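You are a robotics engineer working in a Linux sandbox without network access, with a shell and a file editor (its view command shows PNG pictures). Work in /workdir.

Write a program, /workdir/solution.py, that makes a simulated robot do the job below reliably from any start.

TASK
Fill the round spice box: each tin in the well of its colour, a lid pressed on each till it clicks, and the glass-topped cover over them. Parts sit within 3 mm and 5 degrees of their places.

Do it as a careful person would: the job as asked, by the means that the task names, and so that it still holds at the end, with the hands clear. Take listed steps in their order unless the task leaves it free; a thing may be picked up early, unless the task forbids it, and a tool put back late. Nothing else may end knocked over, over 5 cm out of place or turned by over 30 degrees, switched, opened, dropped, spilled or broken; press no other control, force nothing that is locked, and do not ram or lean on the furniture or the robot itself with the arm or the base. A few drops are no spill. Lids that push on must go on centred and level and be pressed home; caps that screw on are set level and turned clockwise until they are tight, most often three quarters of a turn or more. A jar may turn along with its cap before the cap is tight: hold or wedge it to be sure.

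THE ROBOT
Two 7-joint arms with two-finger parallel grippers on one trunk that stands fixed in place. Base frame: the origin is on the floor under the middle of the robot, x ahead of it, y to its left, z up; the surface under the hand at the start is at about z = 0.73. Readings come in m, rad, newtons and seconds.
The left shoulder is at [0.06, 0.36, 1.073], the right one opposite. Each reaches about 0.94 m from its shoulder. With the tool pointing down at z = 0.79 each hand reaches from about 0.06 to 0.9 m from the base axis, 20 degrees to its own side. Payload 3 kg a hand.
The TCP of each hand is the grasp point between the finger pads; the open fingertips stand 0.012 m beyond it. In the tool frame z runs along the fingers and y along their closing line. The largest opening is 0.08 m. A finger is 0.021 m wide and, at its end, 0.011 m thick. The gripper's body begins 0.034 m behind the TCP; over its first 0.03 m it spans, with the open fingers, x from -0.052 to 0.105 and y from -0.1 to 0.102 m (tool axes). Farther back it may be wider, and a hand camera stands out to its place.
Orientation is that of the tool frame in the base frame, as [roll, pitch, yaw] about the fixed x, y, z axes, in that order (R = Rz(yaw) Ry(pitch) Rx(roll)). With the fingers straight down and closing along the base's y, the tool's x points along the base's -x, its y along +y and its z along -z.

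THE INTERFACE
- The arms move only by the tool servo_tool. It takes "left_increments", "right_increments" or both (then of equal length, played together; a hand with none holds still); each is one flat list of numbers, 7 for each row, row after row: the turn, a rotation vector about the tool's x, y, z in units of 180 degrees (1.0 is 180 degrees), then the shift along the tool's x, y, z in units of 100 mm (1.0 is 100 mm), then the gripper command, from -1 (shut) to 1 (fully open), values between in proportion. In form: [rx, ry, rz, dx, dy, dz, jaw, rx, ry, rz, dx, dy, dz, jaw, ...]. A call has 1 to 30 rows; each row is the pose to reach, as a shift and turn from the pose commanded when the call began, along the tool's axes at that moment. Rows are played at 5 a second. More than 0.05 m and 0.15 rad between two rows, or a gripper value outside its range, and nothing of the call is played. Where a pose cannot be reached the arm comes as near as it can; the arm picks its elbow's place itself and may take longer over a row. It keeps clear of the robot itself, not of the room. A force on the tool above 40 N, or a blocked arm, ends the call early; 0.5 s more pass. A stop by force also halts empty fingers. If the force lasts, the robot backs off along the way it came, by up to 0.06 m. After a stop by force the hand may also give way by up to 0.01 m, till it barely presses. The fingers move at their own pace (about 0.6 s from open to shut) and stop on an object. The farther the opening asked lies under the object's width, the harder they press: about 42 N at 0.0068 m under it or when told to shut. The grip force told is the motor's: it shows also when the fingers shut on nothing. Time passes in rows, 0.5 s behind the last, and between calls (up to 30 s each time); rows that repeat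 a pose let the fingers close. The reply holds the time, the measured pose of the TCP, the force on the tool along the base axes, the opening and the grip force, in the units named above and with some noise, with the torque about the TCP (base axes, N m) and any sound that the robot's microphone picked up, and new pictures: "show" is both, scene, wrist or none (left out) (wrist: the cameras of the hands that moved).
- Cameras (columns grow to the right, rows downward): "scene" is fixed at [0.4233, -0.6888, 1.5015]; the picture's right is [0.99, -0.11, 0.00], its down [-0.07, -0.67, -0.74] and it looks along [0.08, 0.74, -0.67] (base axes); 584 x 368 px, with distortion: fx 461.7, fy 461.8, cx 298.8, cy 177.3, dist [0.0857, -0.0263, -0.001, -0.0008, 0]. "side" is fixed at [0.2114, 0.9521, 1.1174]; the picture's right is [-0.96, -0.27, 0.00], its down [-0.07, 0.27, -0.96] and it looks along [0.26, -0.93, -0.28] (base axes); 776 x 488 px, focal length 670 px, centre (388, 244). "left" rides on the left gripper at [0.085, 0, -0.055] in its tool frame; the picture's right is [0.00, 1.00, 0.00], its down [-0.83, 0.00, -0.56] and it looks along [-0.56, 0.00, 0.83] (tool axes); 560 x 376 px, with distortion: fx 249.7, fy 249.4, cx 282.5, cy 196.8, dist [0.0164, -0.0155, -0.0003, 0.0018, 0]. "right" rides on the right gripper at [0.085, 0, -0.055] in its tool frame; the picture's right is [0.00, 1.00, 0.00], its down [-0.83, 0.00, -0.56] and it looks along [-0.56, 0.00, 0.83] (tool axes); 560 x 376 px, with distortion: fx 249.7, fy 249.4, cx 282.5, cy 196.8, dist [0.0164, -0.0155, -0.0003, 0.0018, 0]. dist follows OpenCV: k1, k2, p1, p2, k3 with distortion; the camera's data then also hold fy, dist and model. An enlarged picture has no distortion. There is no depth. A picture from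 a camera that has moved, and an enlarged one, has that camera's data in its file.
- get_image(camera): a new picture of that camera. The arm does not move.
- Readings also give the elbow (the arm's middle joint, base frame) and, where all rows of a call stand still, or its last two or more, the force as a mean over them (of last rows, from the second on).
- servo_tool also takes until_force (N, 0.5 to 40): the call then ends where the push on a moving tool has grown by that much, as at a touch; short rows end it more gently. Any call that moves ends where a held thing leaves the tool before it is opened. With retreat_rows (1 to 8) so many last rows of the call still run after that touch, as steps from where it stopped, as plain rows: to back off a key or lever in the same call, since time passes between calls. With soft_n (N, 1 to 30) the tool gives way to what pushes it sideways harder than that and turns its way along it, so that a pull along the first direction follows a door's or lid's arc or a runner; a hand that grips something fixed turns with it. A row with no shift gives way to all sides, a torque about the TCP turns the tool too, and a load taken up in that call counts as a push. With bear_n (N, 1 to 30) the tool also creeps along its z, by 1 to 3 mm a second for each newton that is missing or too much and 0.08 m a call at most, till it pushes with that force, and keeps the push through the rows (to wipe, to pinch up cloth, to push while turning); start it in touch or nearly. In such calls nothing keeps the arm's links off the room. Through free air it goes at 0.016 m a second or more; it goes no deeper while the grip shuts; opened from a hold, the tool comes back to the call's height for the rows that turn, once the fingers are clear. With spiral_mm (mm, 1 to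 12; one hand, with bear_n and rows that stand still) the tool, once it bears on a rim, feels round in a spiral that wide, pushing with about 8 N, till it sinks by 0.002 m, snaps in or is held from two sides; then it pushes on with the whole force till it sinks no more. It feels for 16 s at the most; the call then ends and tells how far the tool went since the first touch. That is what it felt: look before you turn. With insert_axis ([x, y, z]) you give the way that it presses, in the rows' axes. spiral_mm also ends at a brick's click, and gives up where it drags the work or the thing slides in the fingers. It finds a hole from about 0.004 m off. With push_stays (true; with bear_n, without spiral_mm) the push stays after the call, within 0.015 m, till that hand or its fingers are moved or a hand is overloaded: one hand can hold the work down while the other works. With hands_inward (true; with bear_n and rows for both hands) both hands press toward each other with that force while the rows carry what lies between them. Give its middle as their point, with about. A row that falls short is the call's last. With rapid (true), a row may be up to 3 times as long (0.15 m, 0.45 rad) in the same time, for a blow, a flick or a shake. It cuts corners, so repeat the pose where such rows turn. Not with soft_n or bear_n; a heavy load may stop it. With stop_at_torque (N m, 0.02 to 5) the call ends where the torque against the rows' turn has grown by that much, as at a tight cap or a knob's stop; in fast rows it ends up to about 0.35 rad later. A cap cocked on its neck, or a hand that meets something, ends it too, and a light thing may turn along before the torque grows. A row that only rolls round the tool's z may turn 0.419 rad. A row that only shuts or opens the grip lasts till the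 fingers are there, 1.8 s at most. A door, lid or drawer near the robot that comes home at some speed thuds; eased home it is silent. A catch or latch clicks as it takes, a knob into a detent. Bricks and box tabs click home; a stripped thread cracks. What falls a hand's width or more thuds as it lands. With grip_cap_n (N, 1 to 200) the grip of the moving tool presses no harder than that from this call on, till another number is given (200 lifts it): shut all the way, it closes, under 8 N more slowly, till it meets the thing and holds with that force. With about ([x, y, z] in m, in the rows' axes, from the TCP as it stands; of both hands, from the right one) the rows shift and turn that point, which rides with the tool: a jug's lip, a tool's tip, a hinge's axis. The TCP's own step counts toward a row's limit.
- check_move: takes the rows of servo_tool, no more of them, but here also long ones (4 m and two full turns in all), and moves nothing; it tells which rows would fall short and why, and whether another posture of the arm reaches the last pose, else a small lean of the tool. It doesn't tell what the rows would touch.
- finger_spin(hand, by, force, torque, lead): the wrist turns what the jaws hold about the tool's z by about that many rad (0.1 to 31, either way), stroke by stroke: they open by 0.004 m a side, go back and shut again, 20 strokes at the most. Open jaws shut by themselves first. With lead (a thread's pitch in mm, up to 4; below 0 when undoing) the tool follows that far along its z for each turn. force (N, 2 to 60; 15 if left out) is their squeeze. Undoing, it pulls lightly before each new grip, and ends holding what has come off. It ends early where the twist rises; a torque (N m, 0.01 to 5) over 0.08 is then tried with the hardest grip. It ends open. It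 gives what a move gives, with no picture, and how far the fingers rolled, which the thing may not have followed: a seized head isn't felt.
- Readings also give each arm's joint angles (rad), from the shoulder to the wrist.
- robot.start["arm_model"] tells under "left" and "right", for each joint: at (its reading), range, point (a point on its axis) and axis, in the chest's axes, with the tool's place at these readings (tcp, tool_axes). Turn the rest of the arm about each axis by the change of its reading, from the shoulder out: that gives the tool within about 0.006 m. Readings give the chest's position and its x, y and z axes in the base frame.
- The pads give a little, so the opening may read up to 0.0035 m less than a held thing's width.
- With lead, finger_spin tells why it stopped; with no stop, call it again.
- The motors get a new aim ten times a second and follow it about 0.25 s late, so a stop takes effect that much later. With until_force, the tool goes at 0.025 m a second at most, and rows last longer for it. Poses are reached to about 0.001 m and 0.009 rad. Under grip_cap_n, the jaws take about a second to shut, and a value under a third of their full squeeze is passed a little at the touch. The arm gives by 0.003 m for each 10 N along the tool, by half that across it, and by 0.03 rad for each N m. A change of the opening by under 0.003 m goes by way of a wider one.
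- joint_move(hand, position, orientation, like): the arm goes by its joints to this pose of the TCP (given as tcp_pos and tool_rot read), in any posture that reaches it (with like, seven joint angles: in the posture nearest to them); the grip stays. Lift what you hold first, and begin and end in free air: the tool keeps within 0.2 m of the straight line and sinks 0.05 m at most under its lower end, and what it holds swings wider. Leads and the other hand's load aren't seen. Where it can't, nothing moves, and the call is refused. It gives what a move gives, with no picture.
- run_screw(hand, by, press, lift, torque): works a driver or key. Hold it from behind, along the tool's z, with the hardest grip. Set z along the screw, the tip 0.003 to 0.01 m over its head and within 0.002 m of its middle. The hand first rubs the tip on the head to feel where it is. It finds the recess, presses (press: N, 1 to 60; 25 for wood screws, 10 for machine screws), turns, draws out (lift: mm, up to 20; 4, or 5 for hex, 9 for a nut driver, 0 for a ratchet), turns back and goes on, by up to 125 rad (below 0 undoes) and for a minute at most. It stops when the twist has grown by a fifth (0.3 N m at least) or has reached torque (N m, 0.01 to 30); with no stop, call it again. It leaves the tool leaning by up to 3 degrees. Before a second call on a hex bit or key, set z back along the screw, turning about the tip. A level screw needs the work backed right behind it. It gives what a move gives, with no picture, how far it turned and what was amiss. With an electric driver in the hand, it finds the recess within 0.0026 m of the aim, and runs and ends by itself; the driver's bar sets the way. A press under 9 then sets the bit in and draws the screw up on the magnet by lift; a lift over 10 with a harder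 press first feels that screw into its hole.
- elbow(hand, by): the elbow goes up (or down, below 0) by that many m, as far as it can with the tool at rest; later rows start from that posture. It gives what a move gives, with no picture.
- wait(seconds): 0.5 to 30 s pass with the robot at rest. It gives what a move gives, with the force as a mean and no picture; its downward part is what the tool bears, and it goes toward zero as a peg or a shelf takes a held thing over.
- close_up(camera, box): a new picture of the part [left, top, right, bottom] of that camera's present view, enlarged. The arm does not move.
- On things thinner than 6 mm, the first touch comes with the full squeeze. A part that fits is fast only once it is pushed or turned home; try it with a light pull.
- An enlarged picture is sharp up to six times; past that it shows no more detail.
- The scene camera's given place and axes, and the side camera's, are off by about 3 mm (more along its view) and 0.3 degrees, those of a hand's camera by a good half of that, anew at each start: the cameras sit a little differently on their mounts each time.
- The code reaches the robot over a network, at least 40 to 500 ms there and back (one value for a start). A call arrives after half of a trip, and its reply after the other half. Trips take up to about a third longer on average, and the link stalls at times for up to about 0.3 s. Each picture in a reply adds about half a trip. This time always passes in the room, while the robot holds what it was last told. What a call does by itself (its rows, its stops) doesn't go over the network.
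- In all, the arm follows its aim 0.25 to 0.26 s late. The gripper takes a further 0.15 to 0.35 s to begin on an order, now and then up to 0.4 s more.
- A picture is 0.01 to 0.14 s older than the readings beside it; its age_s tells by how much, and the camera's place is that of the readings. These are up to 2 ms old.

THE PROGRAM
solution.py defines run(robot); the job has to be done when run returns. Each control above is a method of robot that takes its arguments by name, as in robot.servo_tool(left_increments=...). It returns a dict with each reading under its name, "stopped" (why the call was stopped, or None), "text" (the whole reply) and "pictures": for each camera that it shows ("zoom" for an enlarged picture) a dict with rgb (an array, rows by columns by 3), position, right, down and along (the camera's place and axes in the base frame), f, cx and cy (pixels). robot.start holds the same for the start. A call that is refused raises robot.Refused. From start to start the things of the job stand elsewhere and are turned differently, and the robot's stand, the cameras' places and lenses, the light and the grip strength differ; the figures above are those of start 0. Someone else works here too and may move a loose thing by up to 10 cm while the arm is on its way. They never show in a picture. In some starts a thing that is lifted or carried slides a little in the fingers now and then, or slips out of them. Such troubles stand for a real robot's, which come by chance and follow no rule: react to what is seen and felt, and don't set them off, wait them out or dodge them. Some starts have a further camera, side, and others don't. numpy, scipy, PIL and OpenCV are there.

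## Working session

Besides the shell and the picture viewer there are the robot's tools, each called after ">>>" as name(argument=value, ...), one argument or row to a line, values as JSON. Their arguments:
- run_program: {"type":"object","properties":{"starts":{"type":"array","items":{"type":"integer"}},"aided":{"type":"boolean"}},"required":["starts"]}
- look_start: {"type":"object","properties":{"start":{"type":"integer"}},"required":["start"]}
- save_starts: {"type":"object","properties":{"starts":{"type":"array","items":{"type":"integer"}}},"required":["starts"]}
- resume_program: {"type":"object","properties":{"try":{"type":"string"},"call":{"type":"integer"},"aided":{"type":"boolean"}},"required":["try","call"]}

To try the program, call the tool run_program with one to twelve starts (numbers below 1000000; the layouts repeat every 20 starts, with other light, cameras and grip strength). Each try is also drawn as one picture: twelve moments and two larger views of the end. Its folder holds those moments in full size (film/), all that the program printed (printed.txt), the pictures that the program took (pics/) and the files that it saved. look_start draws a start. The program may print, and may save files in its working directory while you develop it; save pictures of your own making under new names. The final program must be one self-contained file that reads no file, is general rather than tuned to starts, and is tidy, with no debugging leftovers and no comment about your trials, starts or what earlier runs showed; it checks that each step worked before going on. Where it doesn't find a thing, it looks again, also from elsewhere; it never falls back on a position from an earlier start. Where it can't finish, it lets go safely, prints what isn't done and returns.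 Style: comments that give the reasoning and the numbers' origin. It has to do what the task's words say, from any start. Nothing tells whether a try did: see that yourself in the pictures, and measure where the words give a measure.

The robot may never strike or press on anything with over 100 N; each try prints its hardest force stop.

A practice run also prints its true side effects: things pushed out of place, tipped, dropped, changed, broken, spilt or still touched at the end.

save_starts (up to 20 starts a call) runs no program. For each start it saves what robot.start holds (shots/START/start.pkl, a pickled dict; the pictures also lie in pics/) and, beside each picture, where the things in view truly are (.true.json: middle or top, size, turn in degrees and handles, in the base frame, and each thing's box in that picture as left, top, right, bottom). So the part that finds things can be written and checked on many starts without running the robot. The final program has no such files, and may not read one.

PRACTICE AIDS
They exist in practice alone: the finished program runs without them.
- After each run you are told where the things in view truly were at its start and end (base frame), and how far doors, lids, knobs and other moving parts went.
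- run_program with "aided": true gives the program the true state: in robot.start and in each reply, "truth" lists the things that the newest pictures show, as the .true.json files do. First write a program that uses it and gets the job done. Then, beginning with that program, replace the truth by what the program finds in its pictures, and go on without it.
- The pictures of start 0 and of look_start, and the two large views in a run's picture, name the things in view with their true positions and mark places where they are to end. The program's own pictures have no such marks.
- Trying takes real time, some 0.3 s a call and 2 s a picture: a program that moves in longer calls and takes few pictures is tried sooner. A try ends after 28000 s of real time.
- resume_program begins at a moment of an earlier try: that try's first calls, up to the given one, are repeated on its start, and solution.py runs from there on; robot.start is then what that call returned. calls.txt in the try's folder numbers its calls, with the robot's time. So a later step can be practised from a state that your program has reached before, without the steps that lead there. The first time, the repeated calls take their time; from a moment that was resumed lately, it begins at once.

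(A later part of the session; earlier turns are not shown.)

View /workdir/runs/042_start209/film.png

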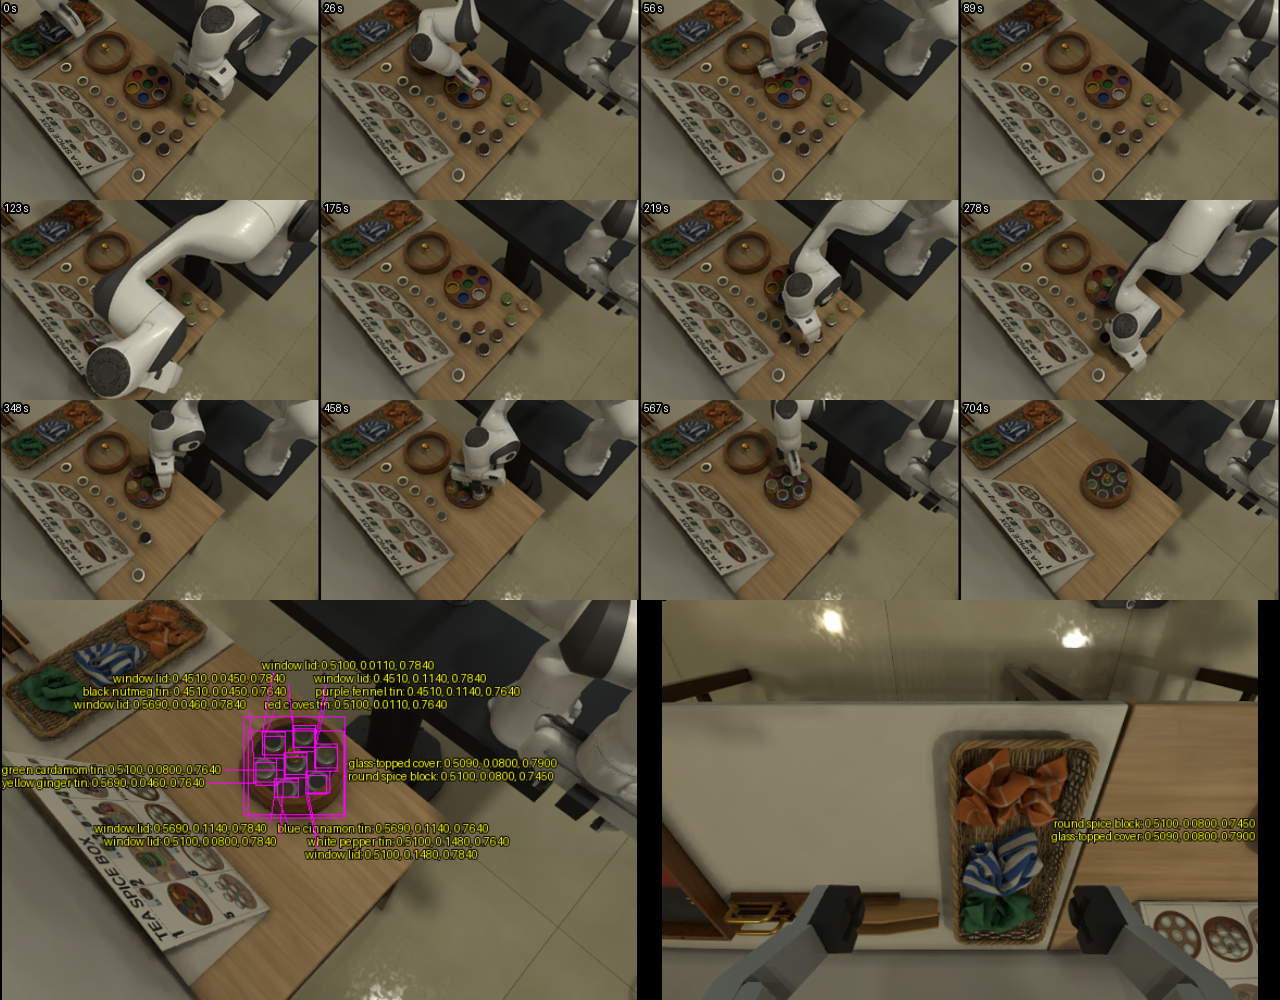

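>>> run_program(
  starts=[210,211,212,213,214,215,216,217,218,219],
)

```text
start 210: the program ran to its end; ended at 656 s after 326 calls; force stops 0; side effects: none; picture: runs/043_start210/film.png
truly, at the start (base frame, m): round spice block middle [0.42, -0.026, 0.745], turned -90.0 degrees; green cardamom tin middle [0.388, 0.14, 0.752], turned -116.0 degrees; red cloves tin middle [0.575, 0.217, 0.752], turned -91.0 degrees; yellow ginger tin middle [0.322, 0.247, 0.752], turned -92.0 degrees; blue cinnamon tin middle [0.503, 0.134, 0.752], turned 57.0 degrees; white pepper tin middle [0.308, 0.157, 0.752], turned 122.0 degrees; purple fennel tin middle [0.408, 0.214, 0.752], turned 10.0 degrees; black nutmeg tin middle [0.501, 0.225, 0.752], turned -76.0 degrees; glass-topped cover middle [0.414, -0.28, 0.768], turned -90.0 degrees; window lid middle [0.685, 0.219, 0.736], turned -147.0 degrees; window lid middle [0.582, 0.081, 0.736], turned 87.0 degrees; window lid middle [0.581, 0.008, 0.736], turned 82.0 degrees; window lid middle [0.69, -0.345, 0.736], turned 125.0 degrees; window lid middle [0.578, -0.21, 0.736], turned 105.0 degrees; window lid middle [0.574, -0.313, 0.736], turned -133.0 degrees; window lid middle [0.578, -0.081, 0.736], turned 16.0 degrees
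truly, at the end (base frame, m): round spice block middle [0.42, -0.026, 0.745], turned -90.0 degrees; green cardamom tin middle [0.42, -0.026, 0.764], turned -120.0 degrees; red cloves tin middle [0.421, -0.094, 0.764], turned -56.0 degrees; yellow ginger tin middle [0.48, -0.06, 0.764], turned -123.0 degrees; blue cinnamon tin middle [0.479, 0.008, 0.764], turned 57.0 degrees; white pepper tin middle [0.42, 0.042, 0.764], turned 91.0 degrees; purple fennel tin middle [0.362, 0.007, 0.764], turned -26.0 degrees; black nutmeg tin middle [0.362, -0.061, 0.764], turned -76.0 degrees; glass-topped cover middle [0.42, -0.026, 0.79], turned -90.0 degrees; window lid middle [0.42, -0.026, 0.784], turned -107.0 degrees; window lid middle [0.42, 0.042, 0.784], turned 22.0 degrees; window lid middle [0.479, 0.008, 0.784], turned 112.0 degrees; window lid middle [0.421, -0.094, 0.784], turned 139.0 degrees; window lid middle [0.48, -0.06, 0.784], turned 16.0 degrees; window lid middle [0.362, -0.061, 0.784], turned -88.0 degrees; window lid middle [0.362, 0.007, 0.784], turned -30.0 degrees
Looking again: a tin is no longer where it was seen

start 211: the program ran to its end; ended at 494 s after 293 calls; force stops 0; side effects: none; picture: runs/043_start211/film.png
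truly, at the start (base frame, m): round spice block middle [0.447, 0.092, 0.745], turned -98.0 degrees; green cardamom tin middle [0.464, 0.286, 0.752], turned -158.0 degrees; red cloves tin middle [0.619, 0.328, 0.752], turned -108.0 degrees; yellow ginger tin middle [0.357, 0.359, 0.752], turned -92.0 degrees; blue cinnamon tin middle [0.56, 0.252, 0.752], turned -94.0 degrees; white pepper tin middle [0.386, 0.265, 0.752], turned 119.0 degrees; purple fennel tin middle [0.649, 0.252, 0.752], turned -21.0 degrees; black nutmeg tin middle [0.543, 0.334, 0.752], turned 155.0 degrees; glass-topped cover middle [0.473, -0.158, 0.768], turned -93.0 degrees; window lid middle [0.73, 0.342, 0.736], turned 95.0 degrees; window lid middle [0.612, 0.178, 0.736], turned 87.0 degrees; window lid middle [0.633, 0.098, 0.736], turned -123.0 degrees; window lid middle [0.626, 0.015, 0.736], turned 98.0 degrees; window lid middle [0.635, -0.076, 0.736], turned 109.0 degrees; window lid middle [0.642, -0.151, 0.736], turned 92.0 degrees; window lid middle [0.726, -0.254, 0.736], turned 96.0 degrees
truly, at the end (base frame, m): round spice block middle [0.447, 0.092, 0.745], turned -98.0 degrees; green cardamom tin middle [0.447, 0.092, 0.764], turned -157.0 degrees; red cloves tin middle [0.438, 0.024, 0.764], turned -77.0 degrees; yellow ginger tin middle [0.5, 0.05, 0.764], turned -136.0 degrees; blue cinnamon tin middle [0.509, 0.118, 0.764], turned -94.0 degrees; white pepper tin middle [0.456, 0.159, 0.764], turned 139.0 degrees; purple fennel tin middle [0.394, 0.133, 0.764], turned -69.0 degrees; black nutmeg tin middle [0.384, 0.066, 0.764], turned 155.0 degrees; glass-topped cover middle [0.446, 0.092, 0.79], turned -95.0 degrees; window lid middle [0.447, 0.092, 0.784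], turned 116.0 degrees; window lid middle [0.456, 0.159, 0.784], turned 57.0 degrees; window lid middle [0.394, 0.133, 0.784], turned -128.0 degrees; window lid middle [0.509, 0.118, 0.784], turned 47.0 degrees; window lid middle [0.384, 0.066, 0.784], turned 99.0 degrees; window lid middle [0.5, 0.05, 0.784], turned 52.0 degrees; window lid middle [0.438, 0.024, 0.784], turned 92.0 degrees

start 212: the program ran to its end; ended at 547 s after 303 calls; force stops 0; side effects: none; picture: runs/043_start212/film.png
truly, at the start (base frame, m): round spice block middle [0.574, 0.063, 0.745], turned -87.0 degrees; green cardamom tin middle [0.554, 0.229, 0.752], turned 143.0 degrees; red cloves tin middle [0.876, 0.284, 0.752], turned -159.0 degrees; yellow ginger tin middle [0.437, 0.354, 0.752], turned -68.0 degrees; blue cinnamon tin middle [0.637, 0.248, 0.752], turned -161.0 degrees; white pepper tin middle [0.482, 0.23, 0.752], turned -86.0 degrees; purple fennel tin middle [0.546, 0.337, 0.752], turned 138.0 degrees; black nutmeg tin middle [0.712, 0.372, 0.752], turned 138.0 degrees; glass-topped cover middle [0.564, -0.173, 0.768], turned 0.0 degrees; window lid middle [0.779, 0.284, 0.736], turned 29.0 degrees; window lid middle [0.737, 0.16, 0.736], turned 79.0 degrees; window lid middle [0.73, 0.088, 0.736], turned 90.0 degrees; window lid middle [0.739, -0.031, 0.736], turned 102.0 degrees; window lid middle [0.729, -0.133, 0.736], turned 137.0 degrees; window lid middle [0.848, -0.263, 0.736], turned 113.0 degrees; window lid middle [0.724, -0.229, 0.736], turned 78.0 degrees
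truly, at the end (base frame, m): round spice block middle [0.574, 0.064, 0.745], turned -87.0 degrees; green cardamom tin middle [0.574, 0.064, 0.764], turned 143.0 degrees; red cloves tin middle [0.577, -0.004, 0.764], turned -77.0 degrees; yellow ginger tin middle [0.634, 0.033, 0.764], turned -103.0 degrees; blue cinnamon tin middle [0.631, 0.1, 0.764], turned -161.0 degrees; white pepper tin middle [0.571, 0.132, 0.764], turned -56.0 degrees; purple fennel tin middle [0.514, 0.095, 0.764], turned 103.0 degrees; black nutmeg tin middle [0.517, 0.027, 0.764], turned 138.0 degrees; glass-topped cover middle [0.575, 0.064, 0.79], turned 0.0 degrees; window lid middle [0.574, 0.064, 0.784], turned 24.0 degrees; window lid middle [0.571, 0.132, 0.784], turned 24.0 degrees; window lid middle [0.631, 0.1, 0.784], turned 65.0 degrees; window lid middle [0.514, 0.095, 0.784], turned 77.0 degrees; window lid middle [0.634, 0.033, 0.784], turned 101.0 degrees; window lid middle [0.577, -0.004, 0.784], turned 78.0 degrees; window lid middle [0.517, 0.027, 0.784], turned 122.0 degrees

start 213: the program ran to its end; ended at 730 s after 351 calls; force stops 0; side effects: none; picture: runs/043_start213/film.png
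truly, at the start (base frame, m): round spice block middle [0.435, 0.023, 0.745], turned -88.0 degrees; green cardamom tin middle [0.422, 0.181, 0.752], turned -133.0 degrees; red cloves tin middle [0.617, 0.272, 0.752], turned -111.0 degrees; yellow ginger tin middle [0.374, 0.282, 0.752], turned -54.0 degrees; blue cinnamon tin middle [0.536, 0.274, 0.752], turned 94.0 degrees; white pepper tin middle [0.343, 0.189, 0.752], turned -89.0 degrees; purple fennel tin middle [0.502, 0.184, 0.752], turned -75.0 degrees; black nutmeg tin middle [0.728, 0.28, 0.752], turned 26.0 degrees; glass-topped cover middle [0.422, -0.235, 0.768], turned 108.0 degrees; window lid middle [0.63, 0.2, 0.736], turned 90.0 degrees; window lid middle [0.617, 0.127, 0.736], turned 109.0 degrees; window lid middle [0.634, 0.005, 0.736], turned 115.0 degrees; window lid middle [0.611, -0.122, 0.736], turned 3.0 degrees; window lid middle [0.743, -0.296, 0.736], turned -108.0 degrees; window lid middle [0.608, -0.213, 0.736], turned 92.0 degrees; window lid middle [0.633, -0.296, 0.736], turned 17.0 degrees
truly, at the end (base frame, m): round spice block middle [0.436, 0.023, 0.745], turned -88.0 degrees; green cardamom tin middle [0.436, 0.024, 0.764], turned -133.0 degrees; red cloves tin middle [0.438, -0.044, 0.764], turned -71.0 degrees; yellow ginger tin middle [0.496, -0.008, 0.764], turned -89.0 degrees; blue cinnamon tin middle [0.494, 0.06, 0.764], turned 94.0 degrees; white pepper tin middle [0.434, 0.092, 0.764], turned -179.0 degrees; purple fennel tin middle [0.376, 0.056, 0.764], turned -115.0 degrees; black nutmeg tin middle [0.378, -0.013, 0.764], turned 86.0 degrees; glass-topped cover middle [0.436, 0.023, 0.79], turned 108.0 degrees; window lid middle [0.436, 0.024, 0.784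], turned 96.0 degrees; window lid middle [0.434, 0.092, 0.784], turned 149.0 degrees; window lid middle [0.494, 0.06, 0.784], turned 85.0 degrees; window lid middle [0.376, 0.056, 0.784], turned -21.0 degrees; window lid middle [0.438, -0.044, 0.784], turned -93.0 degrees; window lid middle [0.496, -0.008, 0.784], turned 62.0 degrees; window lid middle [0.378, -0.013, 0.784], turned 52.0 degrees
Looking again: the tin slipped out of the left hand
Looking again: the fingers didn't close on a lid

start 214: the program ran to its end; ended at 630 s after 347 calls; force stops 0; side effects: none; picture: runs/043_start214/film.png
truly, at the start (base frame, m): round spice block middle [0.503, 0.083, 0.745], turned -86.0 degrees; green cardamom tin middle [0.506, 0.263, 0.752], turned -134.0 degrees; red cloves tin middle [0.682, 0.328, 0.752], turned -101.0 degrees; yellow ginger tin middle [0.416, 0.328, 0.752], turned 37.0 degrees; blue cinnamon tin middle [0.58, 0.244, 0.752], turned -83.0 degrees; white pepper tin middle [0.41, 0.247, 0.752], turned -69.0 degrees; purple fennel tin middle [0.752, 0.324, 0.752], turned 178.0 degrees; black nutmeg tin middle [0.596, 0.34, 0.752], turned 125.0 degrees; glass-topped cover middle [0.515, -0.167, 0.768], turned 89.0 degrees; window lid middle [0.678, 0.258, 0.736], turned 97.0 degrees; window lid middle [0.673, 0.167, 0.736], turned 109.0 degrees; window lid middle [0.671, 0.083, 0.736], turned 48.0 degrees; window lid middle [0.672, 0.005, 0.736], turned 86.0 degrees; window lid middle [0.671, -0.064, 0.736], turned 94.0 degrees; window lid middle [0.67, -0.182, 0.736], turned -71.0 degrees; window lid middle [0.787, -0.242, 0.736], turned -37.0 degrees
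truly, at the end (base frame, m): round spice block middle [0.503, 0.083, 0.745], turned -86.0 degrees; green cardamom tin middle [0.503, 0.084, 0.764], turned -134.0 degrees; red cloves tin middle [0.509, 0.016, 0.764], turned -60.0 degrees; yellow ginger tin middle [0.564, 0.055, 0.764], turned -12.0 degrees; blue cinnamon tin middle [0.559, 0.122, 0.764], turned -77.0 degrees; white pepper tin middle [0.498, 0.152, 0.764], turned -94.0 degrees; purple fennel tin middle [0.442, 0.113, 0.764], turned 173.0 degrees; black nutmeg tin middle [0.448, 0.045, 0.764], turned 125.0 degrees; glass-topped cover middle [0.503, 0.084, 0.79], turned 89.0 degrees; window lid middle [0.503, 0.084, 0.784], turned 72.0 degrees; window lid middle [0.498, 0.152, 0.784], turned 104.0 degrees; window lid middle [0.559, 0.122, 0.784], turned 53.0 degrees; window lid middle [0.442, 0.113, 0.784], turned 100.0 degrees; window lid middle [0.564, 0.055, 0.784], turned 64.0 degrees; window lid middle [0.448, 0.045, 0.784], turned -31.0 degrees; window lid middle [0.509, 0.016, 0.784], turned -87.0 degrees
Looking again: a tin is no longer where it was seen
Looking again: the tin slipped out of the left hand

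start 215: the program ran to its end; ended at 506 s after 290 calls; force stops 0; side effects: none; picture: runs/043_start215/film.png
truly, at the start (base frame, m): round spice block middle [0.467, 0.071, 0.745], turned -89.0 degrees; green cardamom tin middle [0.46, 0.24, 0.752], turned 80.0 degrees; red cloves tin middle [0.619, 0.345, 0.752], turned -82.0 degrees; yellow ginger tin middle [0.38, 0.355, 0.752], turned -131.0 degrees; blue cinnamon tin middle [0.54, 0.256, 0.752], turned -172.0 degrees; white pepper tin middle [0.369, 0.235, 0.752], turned -86.0 degrees; purple fennel tin middle [0.783, 0.311, 0.752], turned 102.0 degrees; black nutmeg tin middle [0.518, 0.341, 0.752], turned -60.0 degrees; glass-topped cover middle [0.454, -0.172, 0.768], turned -89.0 degrees; window lid middle [0.622, 0.271, 0.736], turned 73.0 degrees; window lid middle [0.626, 0.178, 0.736], turned 73.0 degrees; window lid middle [0.626, 0.08, 0.736], turned 102.0 degrees; window lid middle [0.622, 0.002, 0.736], turned 98.0 degrees; window lid middle [0.628, -0.072, 0.736], turned 81.0 degrees; window lid middle [0.625, -0.179, 0.736], turned -36.0 degrees; window lid middle [0.762, -0.258, 0.736], turned 25.0 degrees
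truly, at the end (base frame, m): round spice block middle [0.467, 0.071, 0.745], turned -89.0 degrees; green cardamom tin middle [0.468, 0.071, 0.764], turned 81.0 degrees; red cloves tin middle [0.469, 0.002, 0.764], turned -41.0 degrees; yellow ginger tin middle [0.527, 0.038, 0.764], turned 158.0 degrees; blue cinnamon tin middle [0.525, 0.106, 0.764], turned -172.0 degrees; white pepper tin middle [0.465, 0.138, 0.764], turned -56.0 degrees; purple fennel tin middle [0.408, 0.103, 0.764], turned 112.0 degrees; black nutmeg tin middle [0.408, 0.035, 0.764], turned -61.0 degrees; glass-topped cover middle [0.466, 0.07, 0.79], turned -89.0 degrees; window lid middle [0.468, 0.071, 0.784], turned 47.0 degrees; window lid middle [0.465, 0.138, 0.784], turned 108.0 degrees; window lid middle [0.525, 0.106, 0.784], turned 57.0 degrees; window lid middle [0.408, 0.103, 0.784], turned 98.0 degrees; window lid middle [0.527, 0.038, 0.784], turned 50.0 degrees; window lid middle [0.408, 0.035, 0.784], turned -2.0 degrees; window lid middle [0.469, 0.002, 0.784], turned -5.0 degrees

start 216: the program ran to its end; ended at 508 s after 292 calls; force stops 0; side effects: none; picture: runs/043_start216/film.png
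truly, at the start (base frame, m): round spice block middle [0.41, -0.02, 0.745], turned -90.0 degrees; green cardamom tin middle [0.412, 0.177, 0.752], turned -85.0 degrees; red cloves tin middle [0.396, 0.247, 0.752], turned -77.0 degrees; yellow ginger tin middle [0.321, 0.241, 0.752], turned 31.0 degrees; blue cinnamon tin middle [0.504, 0.143, 0.752], turned 159.0 degrees; white pepper tin middle [0.337, 0.145, 0.752], turned -99.0 degrees; purple fennel tin middle [0.65, 0.233, 0.752], turned -69.0 degrees; black nutmeg tin middle [0.532, 0.237, 0.752], turned -70.0 degrees; glass-topped cover middle [0.421, -0.249, 0.768], turned -90.0 degrees; window lid middle [0.581, 0.152, 0.736], turned 79.0 degrees; window lid middle [0.572, 0.065, 0.736], turned 89.0 degrees; window lid middle [0.582, -0.008, 0.736], turned 82.0 degrees; window lid middle [0.586, -0.101, 0.736], turned 87.0 degrees; window lid middle [0.59, -0.171, 0.736], turned 82.0 degrees; window lid middle [0.599, -0.269, 0.736], turned 81.0 degrees; window lid middle [0.705, -0.323, 0.736], turned 46.0 degrees
truly, at the end (base frame, m): round spice block middle [0.41, -0.02, 0.745], turned -90.0 degrees; green cardamom tin middle [0.41, -0.02, 0.764], turned -85.0 degrees; red cloves tin middle [0.41, -0.088, 0.764], turned -42.0 degrees; yellow ginger tin middle [0.469, -0.055, 0.764], turned 1.0 degrees; blue cinnamon tin middle [0.47, 0.014, 0.764], turned 159.0 degrees; white pepper tin middle [0.41, 0.048, 0.764], turned -69.0 degrees; purple fennel tin middle [0.351, 0.014, 0.764], turned -74.0 degrees; black nutmeg tin middle [0.352, -0.055, 0.764], turned -70.0 degrees; glass-topped cover middle [0.409, -0.021, 0.79], turned -90.0 degrees; window lid middle [0.41, -0.02, 0.784], turned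 48.0 degrees; window lid middle [0.41, 0.048, 0.784], turned -56.0 degrees; window lid middle [0.47, 0.014, 0.784], turned 112.0 degrees; window lid middle [0.351, 0.014, 0.784], turned 92.0 degrees; window lid middle [0.469, -0.055, 0.784], turned 112.0 degrees; window lid middle [0.352, -0.055, 0.784], turned 116.0 degrees; window lid middle [0.41, -0.088, 0.784], turned -45.0 degrees

start 217: the program ran to its end; ended at 571 s after 323 calls; force stops 0; side effects: none; picture: runs/043_start217/film.png
truly, at the start (base frame, m): round spice block middle [0.38, 0.028, 0.745], turned -90.0 degrees; green cardamom tin middle [0.415, 0.204, 0.752], turned -124.0 degrees; red cloves tin middle [0.668, 0.267, 0.752], turned -103.0 degrees; yellow ginger tin middle [0.324, 0.267, 0.752], turned -84.0 degrees; blue cinnamon tin middle [0.491, 0.189, 0.752], turned -93.0 degrees; white pepper tin middle [0.328, 0.194, 0.752], turned -76.0 degrees; purple fennel tin middle [0.405, 0.285, 0.752], turned 65.0 degrees; black nutmeg tin middle [0.498, 0.294, 0.752], turned 180.0 degrees; glass-topped cover middle [0.377, -0.236, 0.768], turned -115.0 degrees; window lid middle [0.589, 0.268, 0.736], turned -78.0 degrees; window lid middle [0.572, 0.161, 0.736], turned 17.0 degrees; window lid middle [0.565, 0.053, 0.736], turned 69.0 degrees; window lid middle [0.586, -0.061, 0.736], turned 82.0 degrees; window lid middle [0.58, -0.295, 0.736], turned -170.0 degrees; window lid middle [0.59, -0.215, 0.736], turned 94.0 degrees; window lid middle [0.683, -0.305, 0.736], turned -15.0 degrees
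truly, at the end (base frame, m): round spice block middle [0.38, 0.028, 0.745], turned -89.0 degrees; green cardamom tin middle [0.381, 0.029, 0.764], turned -124.0 degrees; red cloves tin middle [0.382, -0.039, 0.764], turned -93.0 degrees; yellow ginger tin middle [0.44, -0.005, 0.764], turned -83.0 degrees; blue cinnamon tin middle [0.439, 0.064, 0.764], turned -93.0 degrees; white pepper tin middle [0.38, 0.097, 0.764], turned -51.0 degrees; purple fennel tin middle [0.321, 0.062, 0.764], turned 30.0 degrees; black nutmeg tin middle [0.322, -0.007, 0.764], turned -180.0 degrees; glass-topped cover middle [0.381, 0.029, 0.79], turned -115.0 degrees; window lid middle [0.381, 0.029, 0.784], turned -108.0 degrees; window lid middle [0.38, 0.097, 0.784], turned 52.0 degrees; window lid middle [0.439, 0.064, 0.784], turned 79.0 degrees; window lid middle [0.321, 0.062, 0.784], turned 56.0 degrees; window lid middle [0.322, -0.007, 0.784], turned -135.0 degrees; window lid middle [0.44, -0.005, 0.784], turned -11.0 degrees; window lid middle [0.382, -0.039, 0.784], turned -11.0 degrees
Looking again: the tin slipped out of the left hand

start 218: the program ran to its end; ended at 495 s after 290 calls; force stops 0; side effects: none; picture: runs/043_start218/film.png
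truly, at the start (base frame, m): round spice block middle [0.492, 0.087, 0.745], turned -91.0 degrees; green cardamom tin middle [0.498, 0.257, 0.752], turned -128.0 degrees; red cloves tin middle [0.612, 0.341, 0.752], turned -12.0 degrees; yellow ginger tin middle [0.41, 0.34, 0.752], turned -9.0 degrees; blue cinnamon tin middle [0.586, 0.235, 0.752], turned -96.0 degrees; white pepper tin middle [0.418, 0.24, 0.752], turned -98.0 degrees; purple fennel tin middle [0.533, 0.352, 0.752], turned 38.0 degrees; black nutmeg tin middle [0.724, 0.332, 0.752], turned -85.0 degrees; glass-topped cover middle [0.511, -0.171, 0.768], turned 9.0 degrees; window lid middle [0.689, 0.258, 0.736], turned 90.0 degrees; window lid middle [0.669, 0.175, 0.736], turned 106.0 degrees; window lid middle [0.68, 0.094, 0.736], turned 84.0 degrees; window lid middle [0.646, 0.013, 0.736], turned 106.0 degrees; window lid middle [0.68, -0.07, 0.736], turned 85.0 degrees; window lid middle [0.696, -0.146, 0.736], turned 88.0 degrees; window lid middle [0.737, -0.227, 0.736], turned -74.0 degrees
truly, at the end (base frame, m): round spice block middle [0.492, 0.087, 0.745], turned -91.0 degrees; green cardamom tin middle [0.492, 0.086, 0.764], turned -128.0 degrees; red cloves tin middle [0.491, 0.018, 0.764], turned 24.0 degrees; yellow ginger tin middle [0.551, 0.052, 0.764], turned -49.0 degrees; blue cinnamon tin middle [0.552, 0.12, 0.764], turned -96.0 degrees; white pepper tin middle [0.493, 0.155, 0.764], turned -68.0 degrees; purple fennel tin middle [0.434, 0.122, 0.764], turned -2.0 degrees; black nutmeg tin middle [0.433, 0.053, 0.764], turned -86.0 degrees; glass-topped cover middle [0.492, 0.086, 0.79], turned 9.0 degrees; window lid middle [0.492, 0.086, 0.784], turned 115.0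 degrees; window lid middle [0.493, 0.155, 0.784], turned 37.0 degrees; window lid middle [0.434, 0.122, 0.784], turned 54.0 degrees; window lid middle [0.552, 0.12, 0.784], turned 121.0 degrees; window lid middle [0.433, 0.053, 0.784], turned 175.0 degrees; window lid middle [0.551, 0.052, 0.784], turned 53.0 degrees; window lid middle [0.491, 0.018, 0.784], turned -60.0 degrees

start 219: the program ran to its end; ended at 616 s after 315 calls; force stops 0; side effects: none; picture: runs/043_start219/film.png
truly, at the start (base frame, m): round spice block middle [0.441, -0.076, 0.745], turned -90.0 degrees; green cardamom tin middle [0.446, 0.088, 0.752], turned -122.0 degrees; red cloves tin middle [0.593, 0.182, 0.752], turned -154.0 degrees; yellow ginger tin middle [0.382, 0.189, 0.752], turned -77.0 degrees; blue cinnamon tin middle [0.544, 0.087, 0.752], turned -78.0 degrees; white pepper tin middle [0.365, 0.095, 0.752], turned 135.0 degrees; purple fennel tin middle [0.489, 0.188, 0.752], turned -176.0 degrees; black nutmeg tin middle [0.738, 0.144, 0.752], turned -29.0 degrees; glass-topped cover middle [0.444, -0.319, 0.768], turned -97.0 degrees; window lid middle [0.622, 0.089, 0.736], turned 97.0 degrees; window lid middle [0.618, 0.01, 0.736], turned 88.0 degrees; window lid middle [0.596, -0.093, 0.736], turned 105.0 degrees; window lid middle [0.624, -0.165, 0.736], turned 0.0 degrees; window lid middle [0.631, -0.271, 0.736], turned -65.0 degrees; window lid middle [0.732, -0.391, 0.736], turned 41.0 degrees; window lid middle [0.626, -0.419, 0.736], turned 62.0 degrees
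truly, at the end (base frame, m): round spice block middle [0.441, -0.076, 0.745], turned -90.0 degrees; green cardamom tin middle [0.442, -0.076, 0.764], turned -121.0 degrees; red cloves tin middle [0.441, -0.144, 0.764], turned -114.0 degrees; yellow ginger tin middle [0.5, -0.109, 0.764], turned -112.0 degrees; blue cinnamon tin middle [0.499, -0.041, 0.764], turned -79.0 degrees; white pepper tin middle [0.44, -0.008, 0.764], turned 164.0 degrees; purple fennel tin middle [0.382, -0.042, 0.764], turned 144.0 degrees; black nutmeg tin middle [0.382, -0.11, 0.764], turned 27.0 degrees; glass-topped cover middle [0.44, -0.075, 0.79], turned -96.0 degrees; window lid middle [0.442, -0.076, 0.784], turned 102.0 degrees; window lid middle [0.44, -0.008, 0.784], turned -3.0 degrees; window lid middle [0.499, -0.041, 0.784], turned 85.0 degrees; window lid middle [0.382, -0.042, 0.784], turned 30.0 degrees; window lid middle [0.5, -0.109, 0.784], turned -100.0 degrees; window lid middle [0.382, -0.11, 0.784], turned -9.0 degrees; window lid middle [0.441, -0.144, 0.784], turned 56.0 degrees
Looking again: a cover is no longer where it was seen
```

View /workdir/runs/043_start213/film.png

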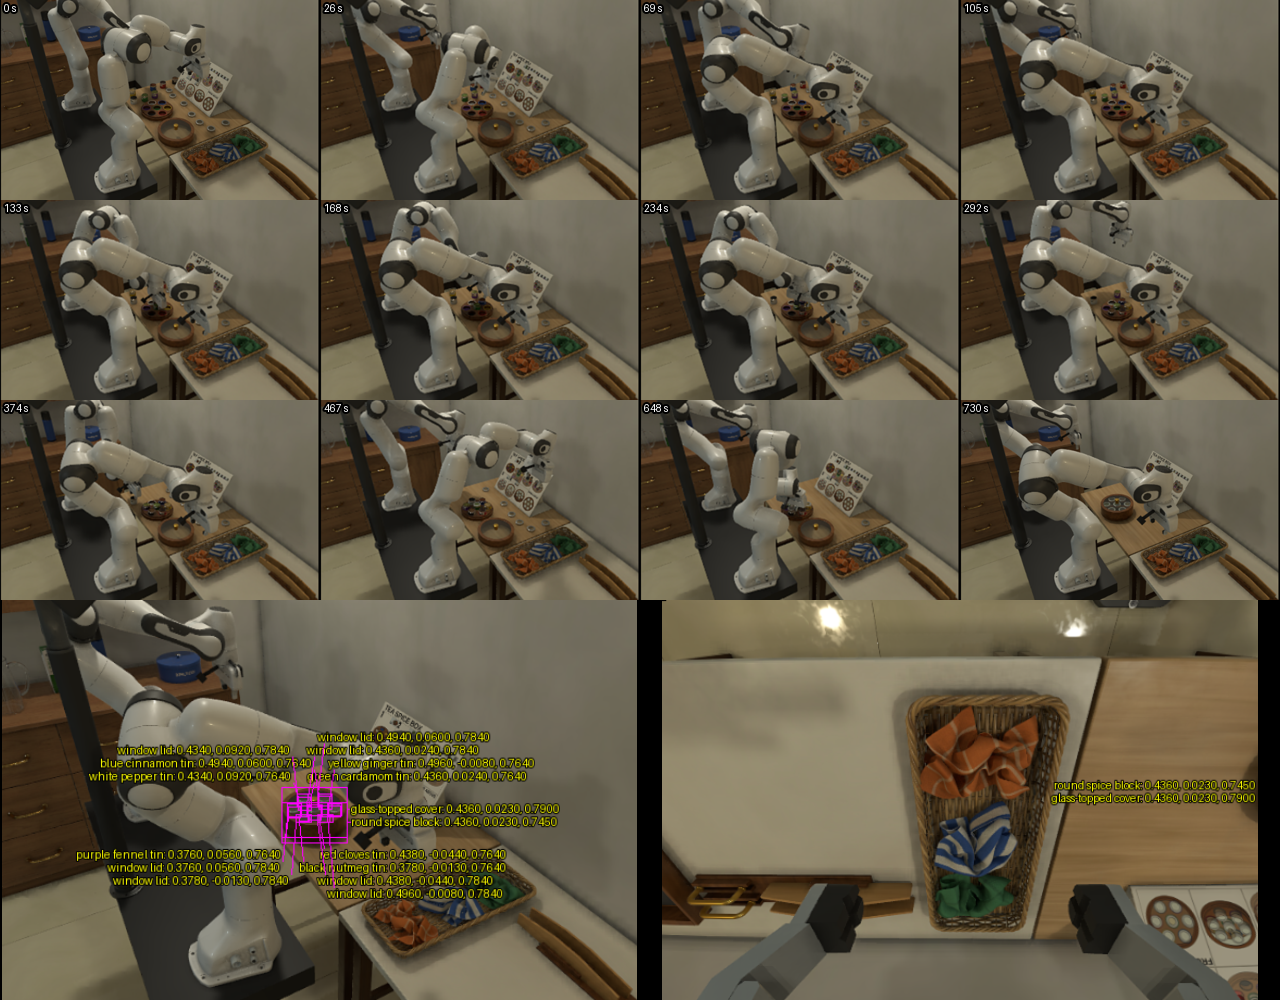

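```bash
cd /workdir; cmp solution.py runs/043_start219/solution.py && cmp solution.py runs/042_start200/solution.py && echo "solution.py is the file of the last 20 tries"; python3 -m py_compile solution.py && echo compiles; echo "-- leftovers:"; grep -nEi 'note\(|open\(|pickle|truth|imwrite|debug|trial|earlier run|start [0-9]|TODO' solution.py; echo "-- prints:"; grep -n 'print(' solution.py; echo "-- troubles:"; cat runs/04[23]_*/printed.txt | sort | uniq -c
```

```text
solution.py is the file of the last 20 tries
compiles
-- leftovers:
-- prints:
1256:            print("Not seen:", ", ".join(missing))
1572:                print("Looking again:", trouble)
1581:            print("Not done:", ", ".join(self.table.still_to_do()))
-- troubles:
      4 Looking again: a cover is no longer where it was seen
      4 Looking again: a tin is no longer where it was seen
      1 Looking again: the cover slipped out of the right hand
      1 Looking again: the fingers didn't close on a lid
      1 Looking again: the hand touched something beside a lid
      4 Looking again: the tin slipped out of the left hand
```

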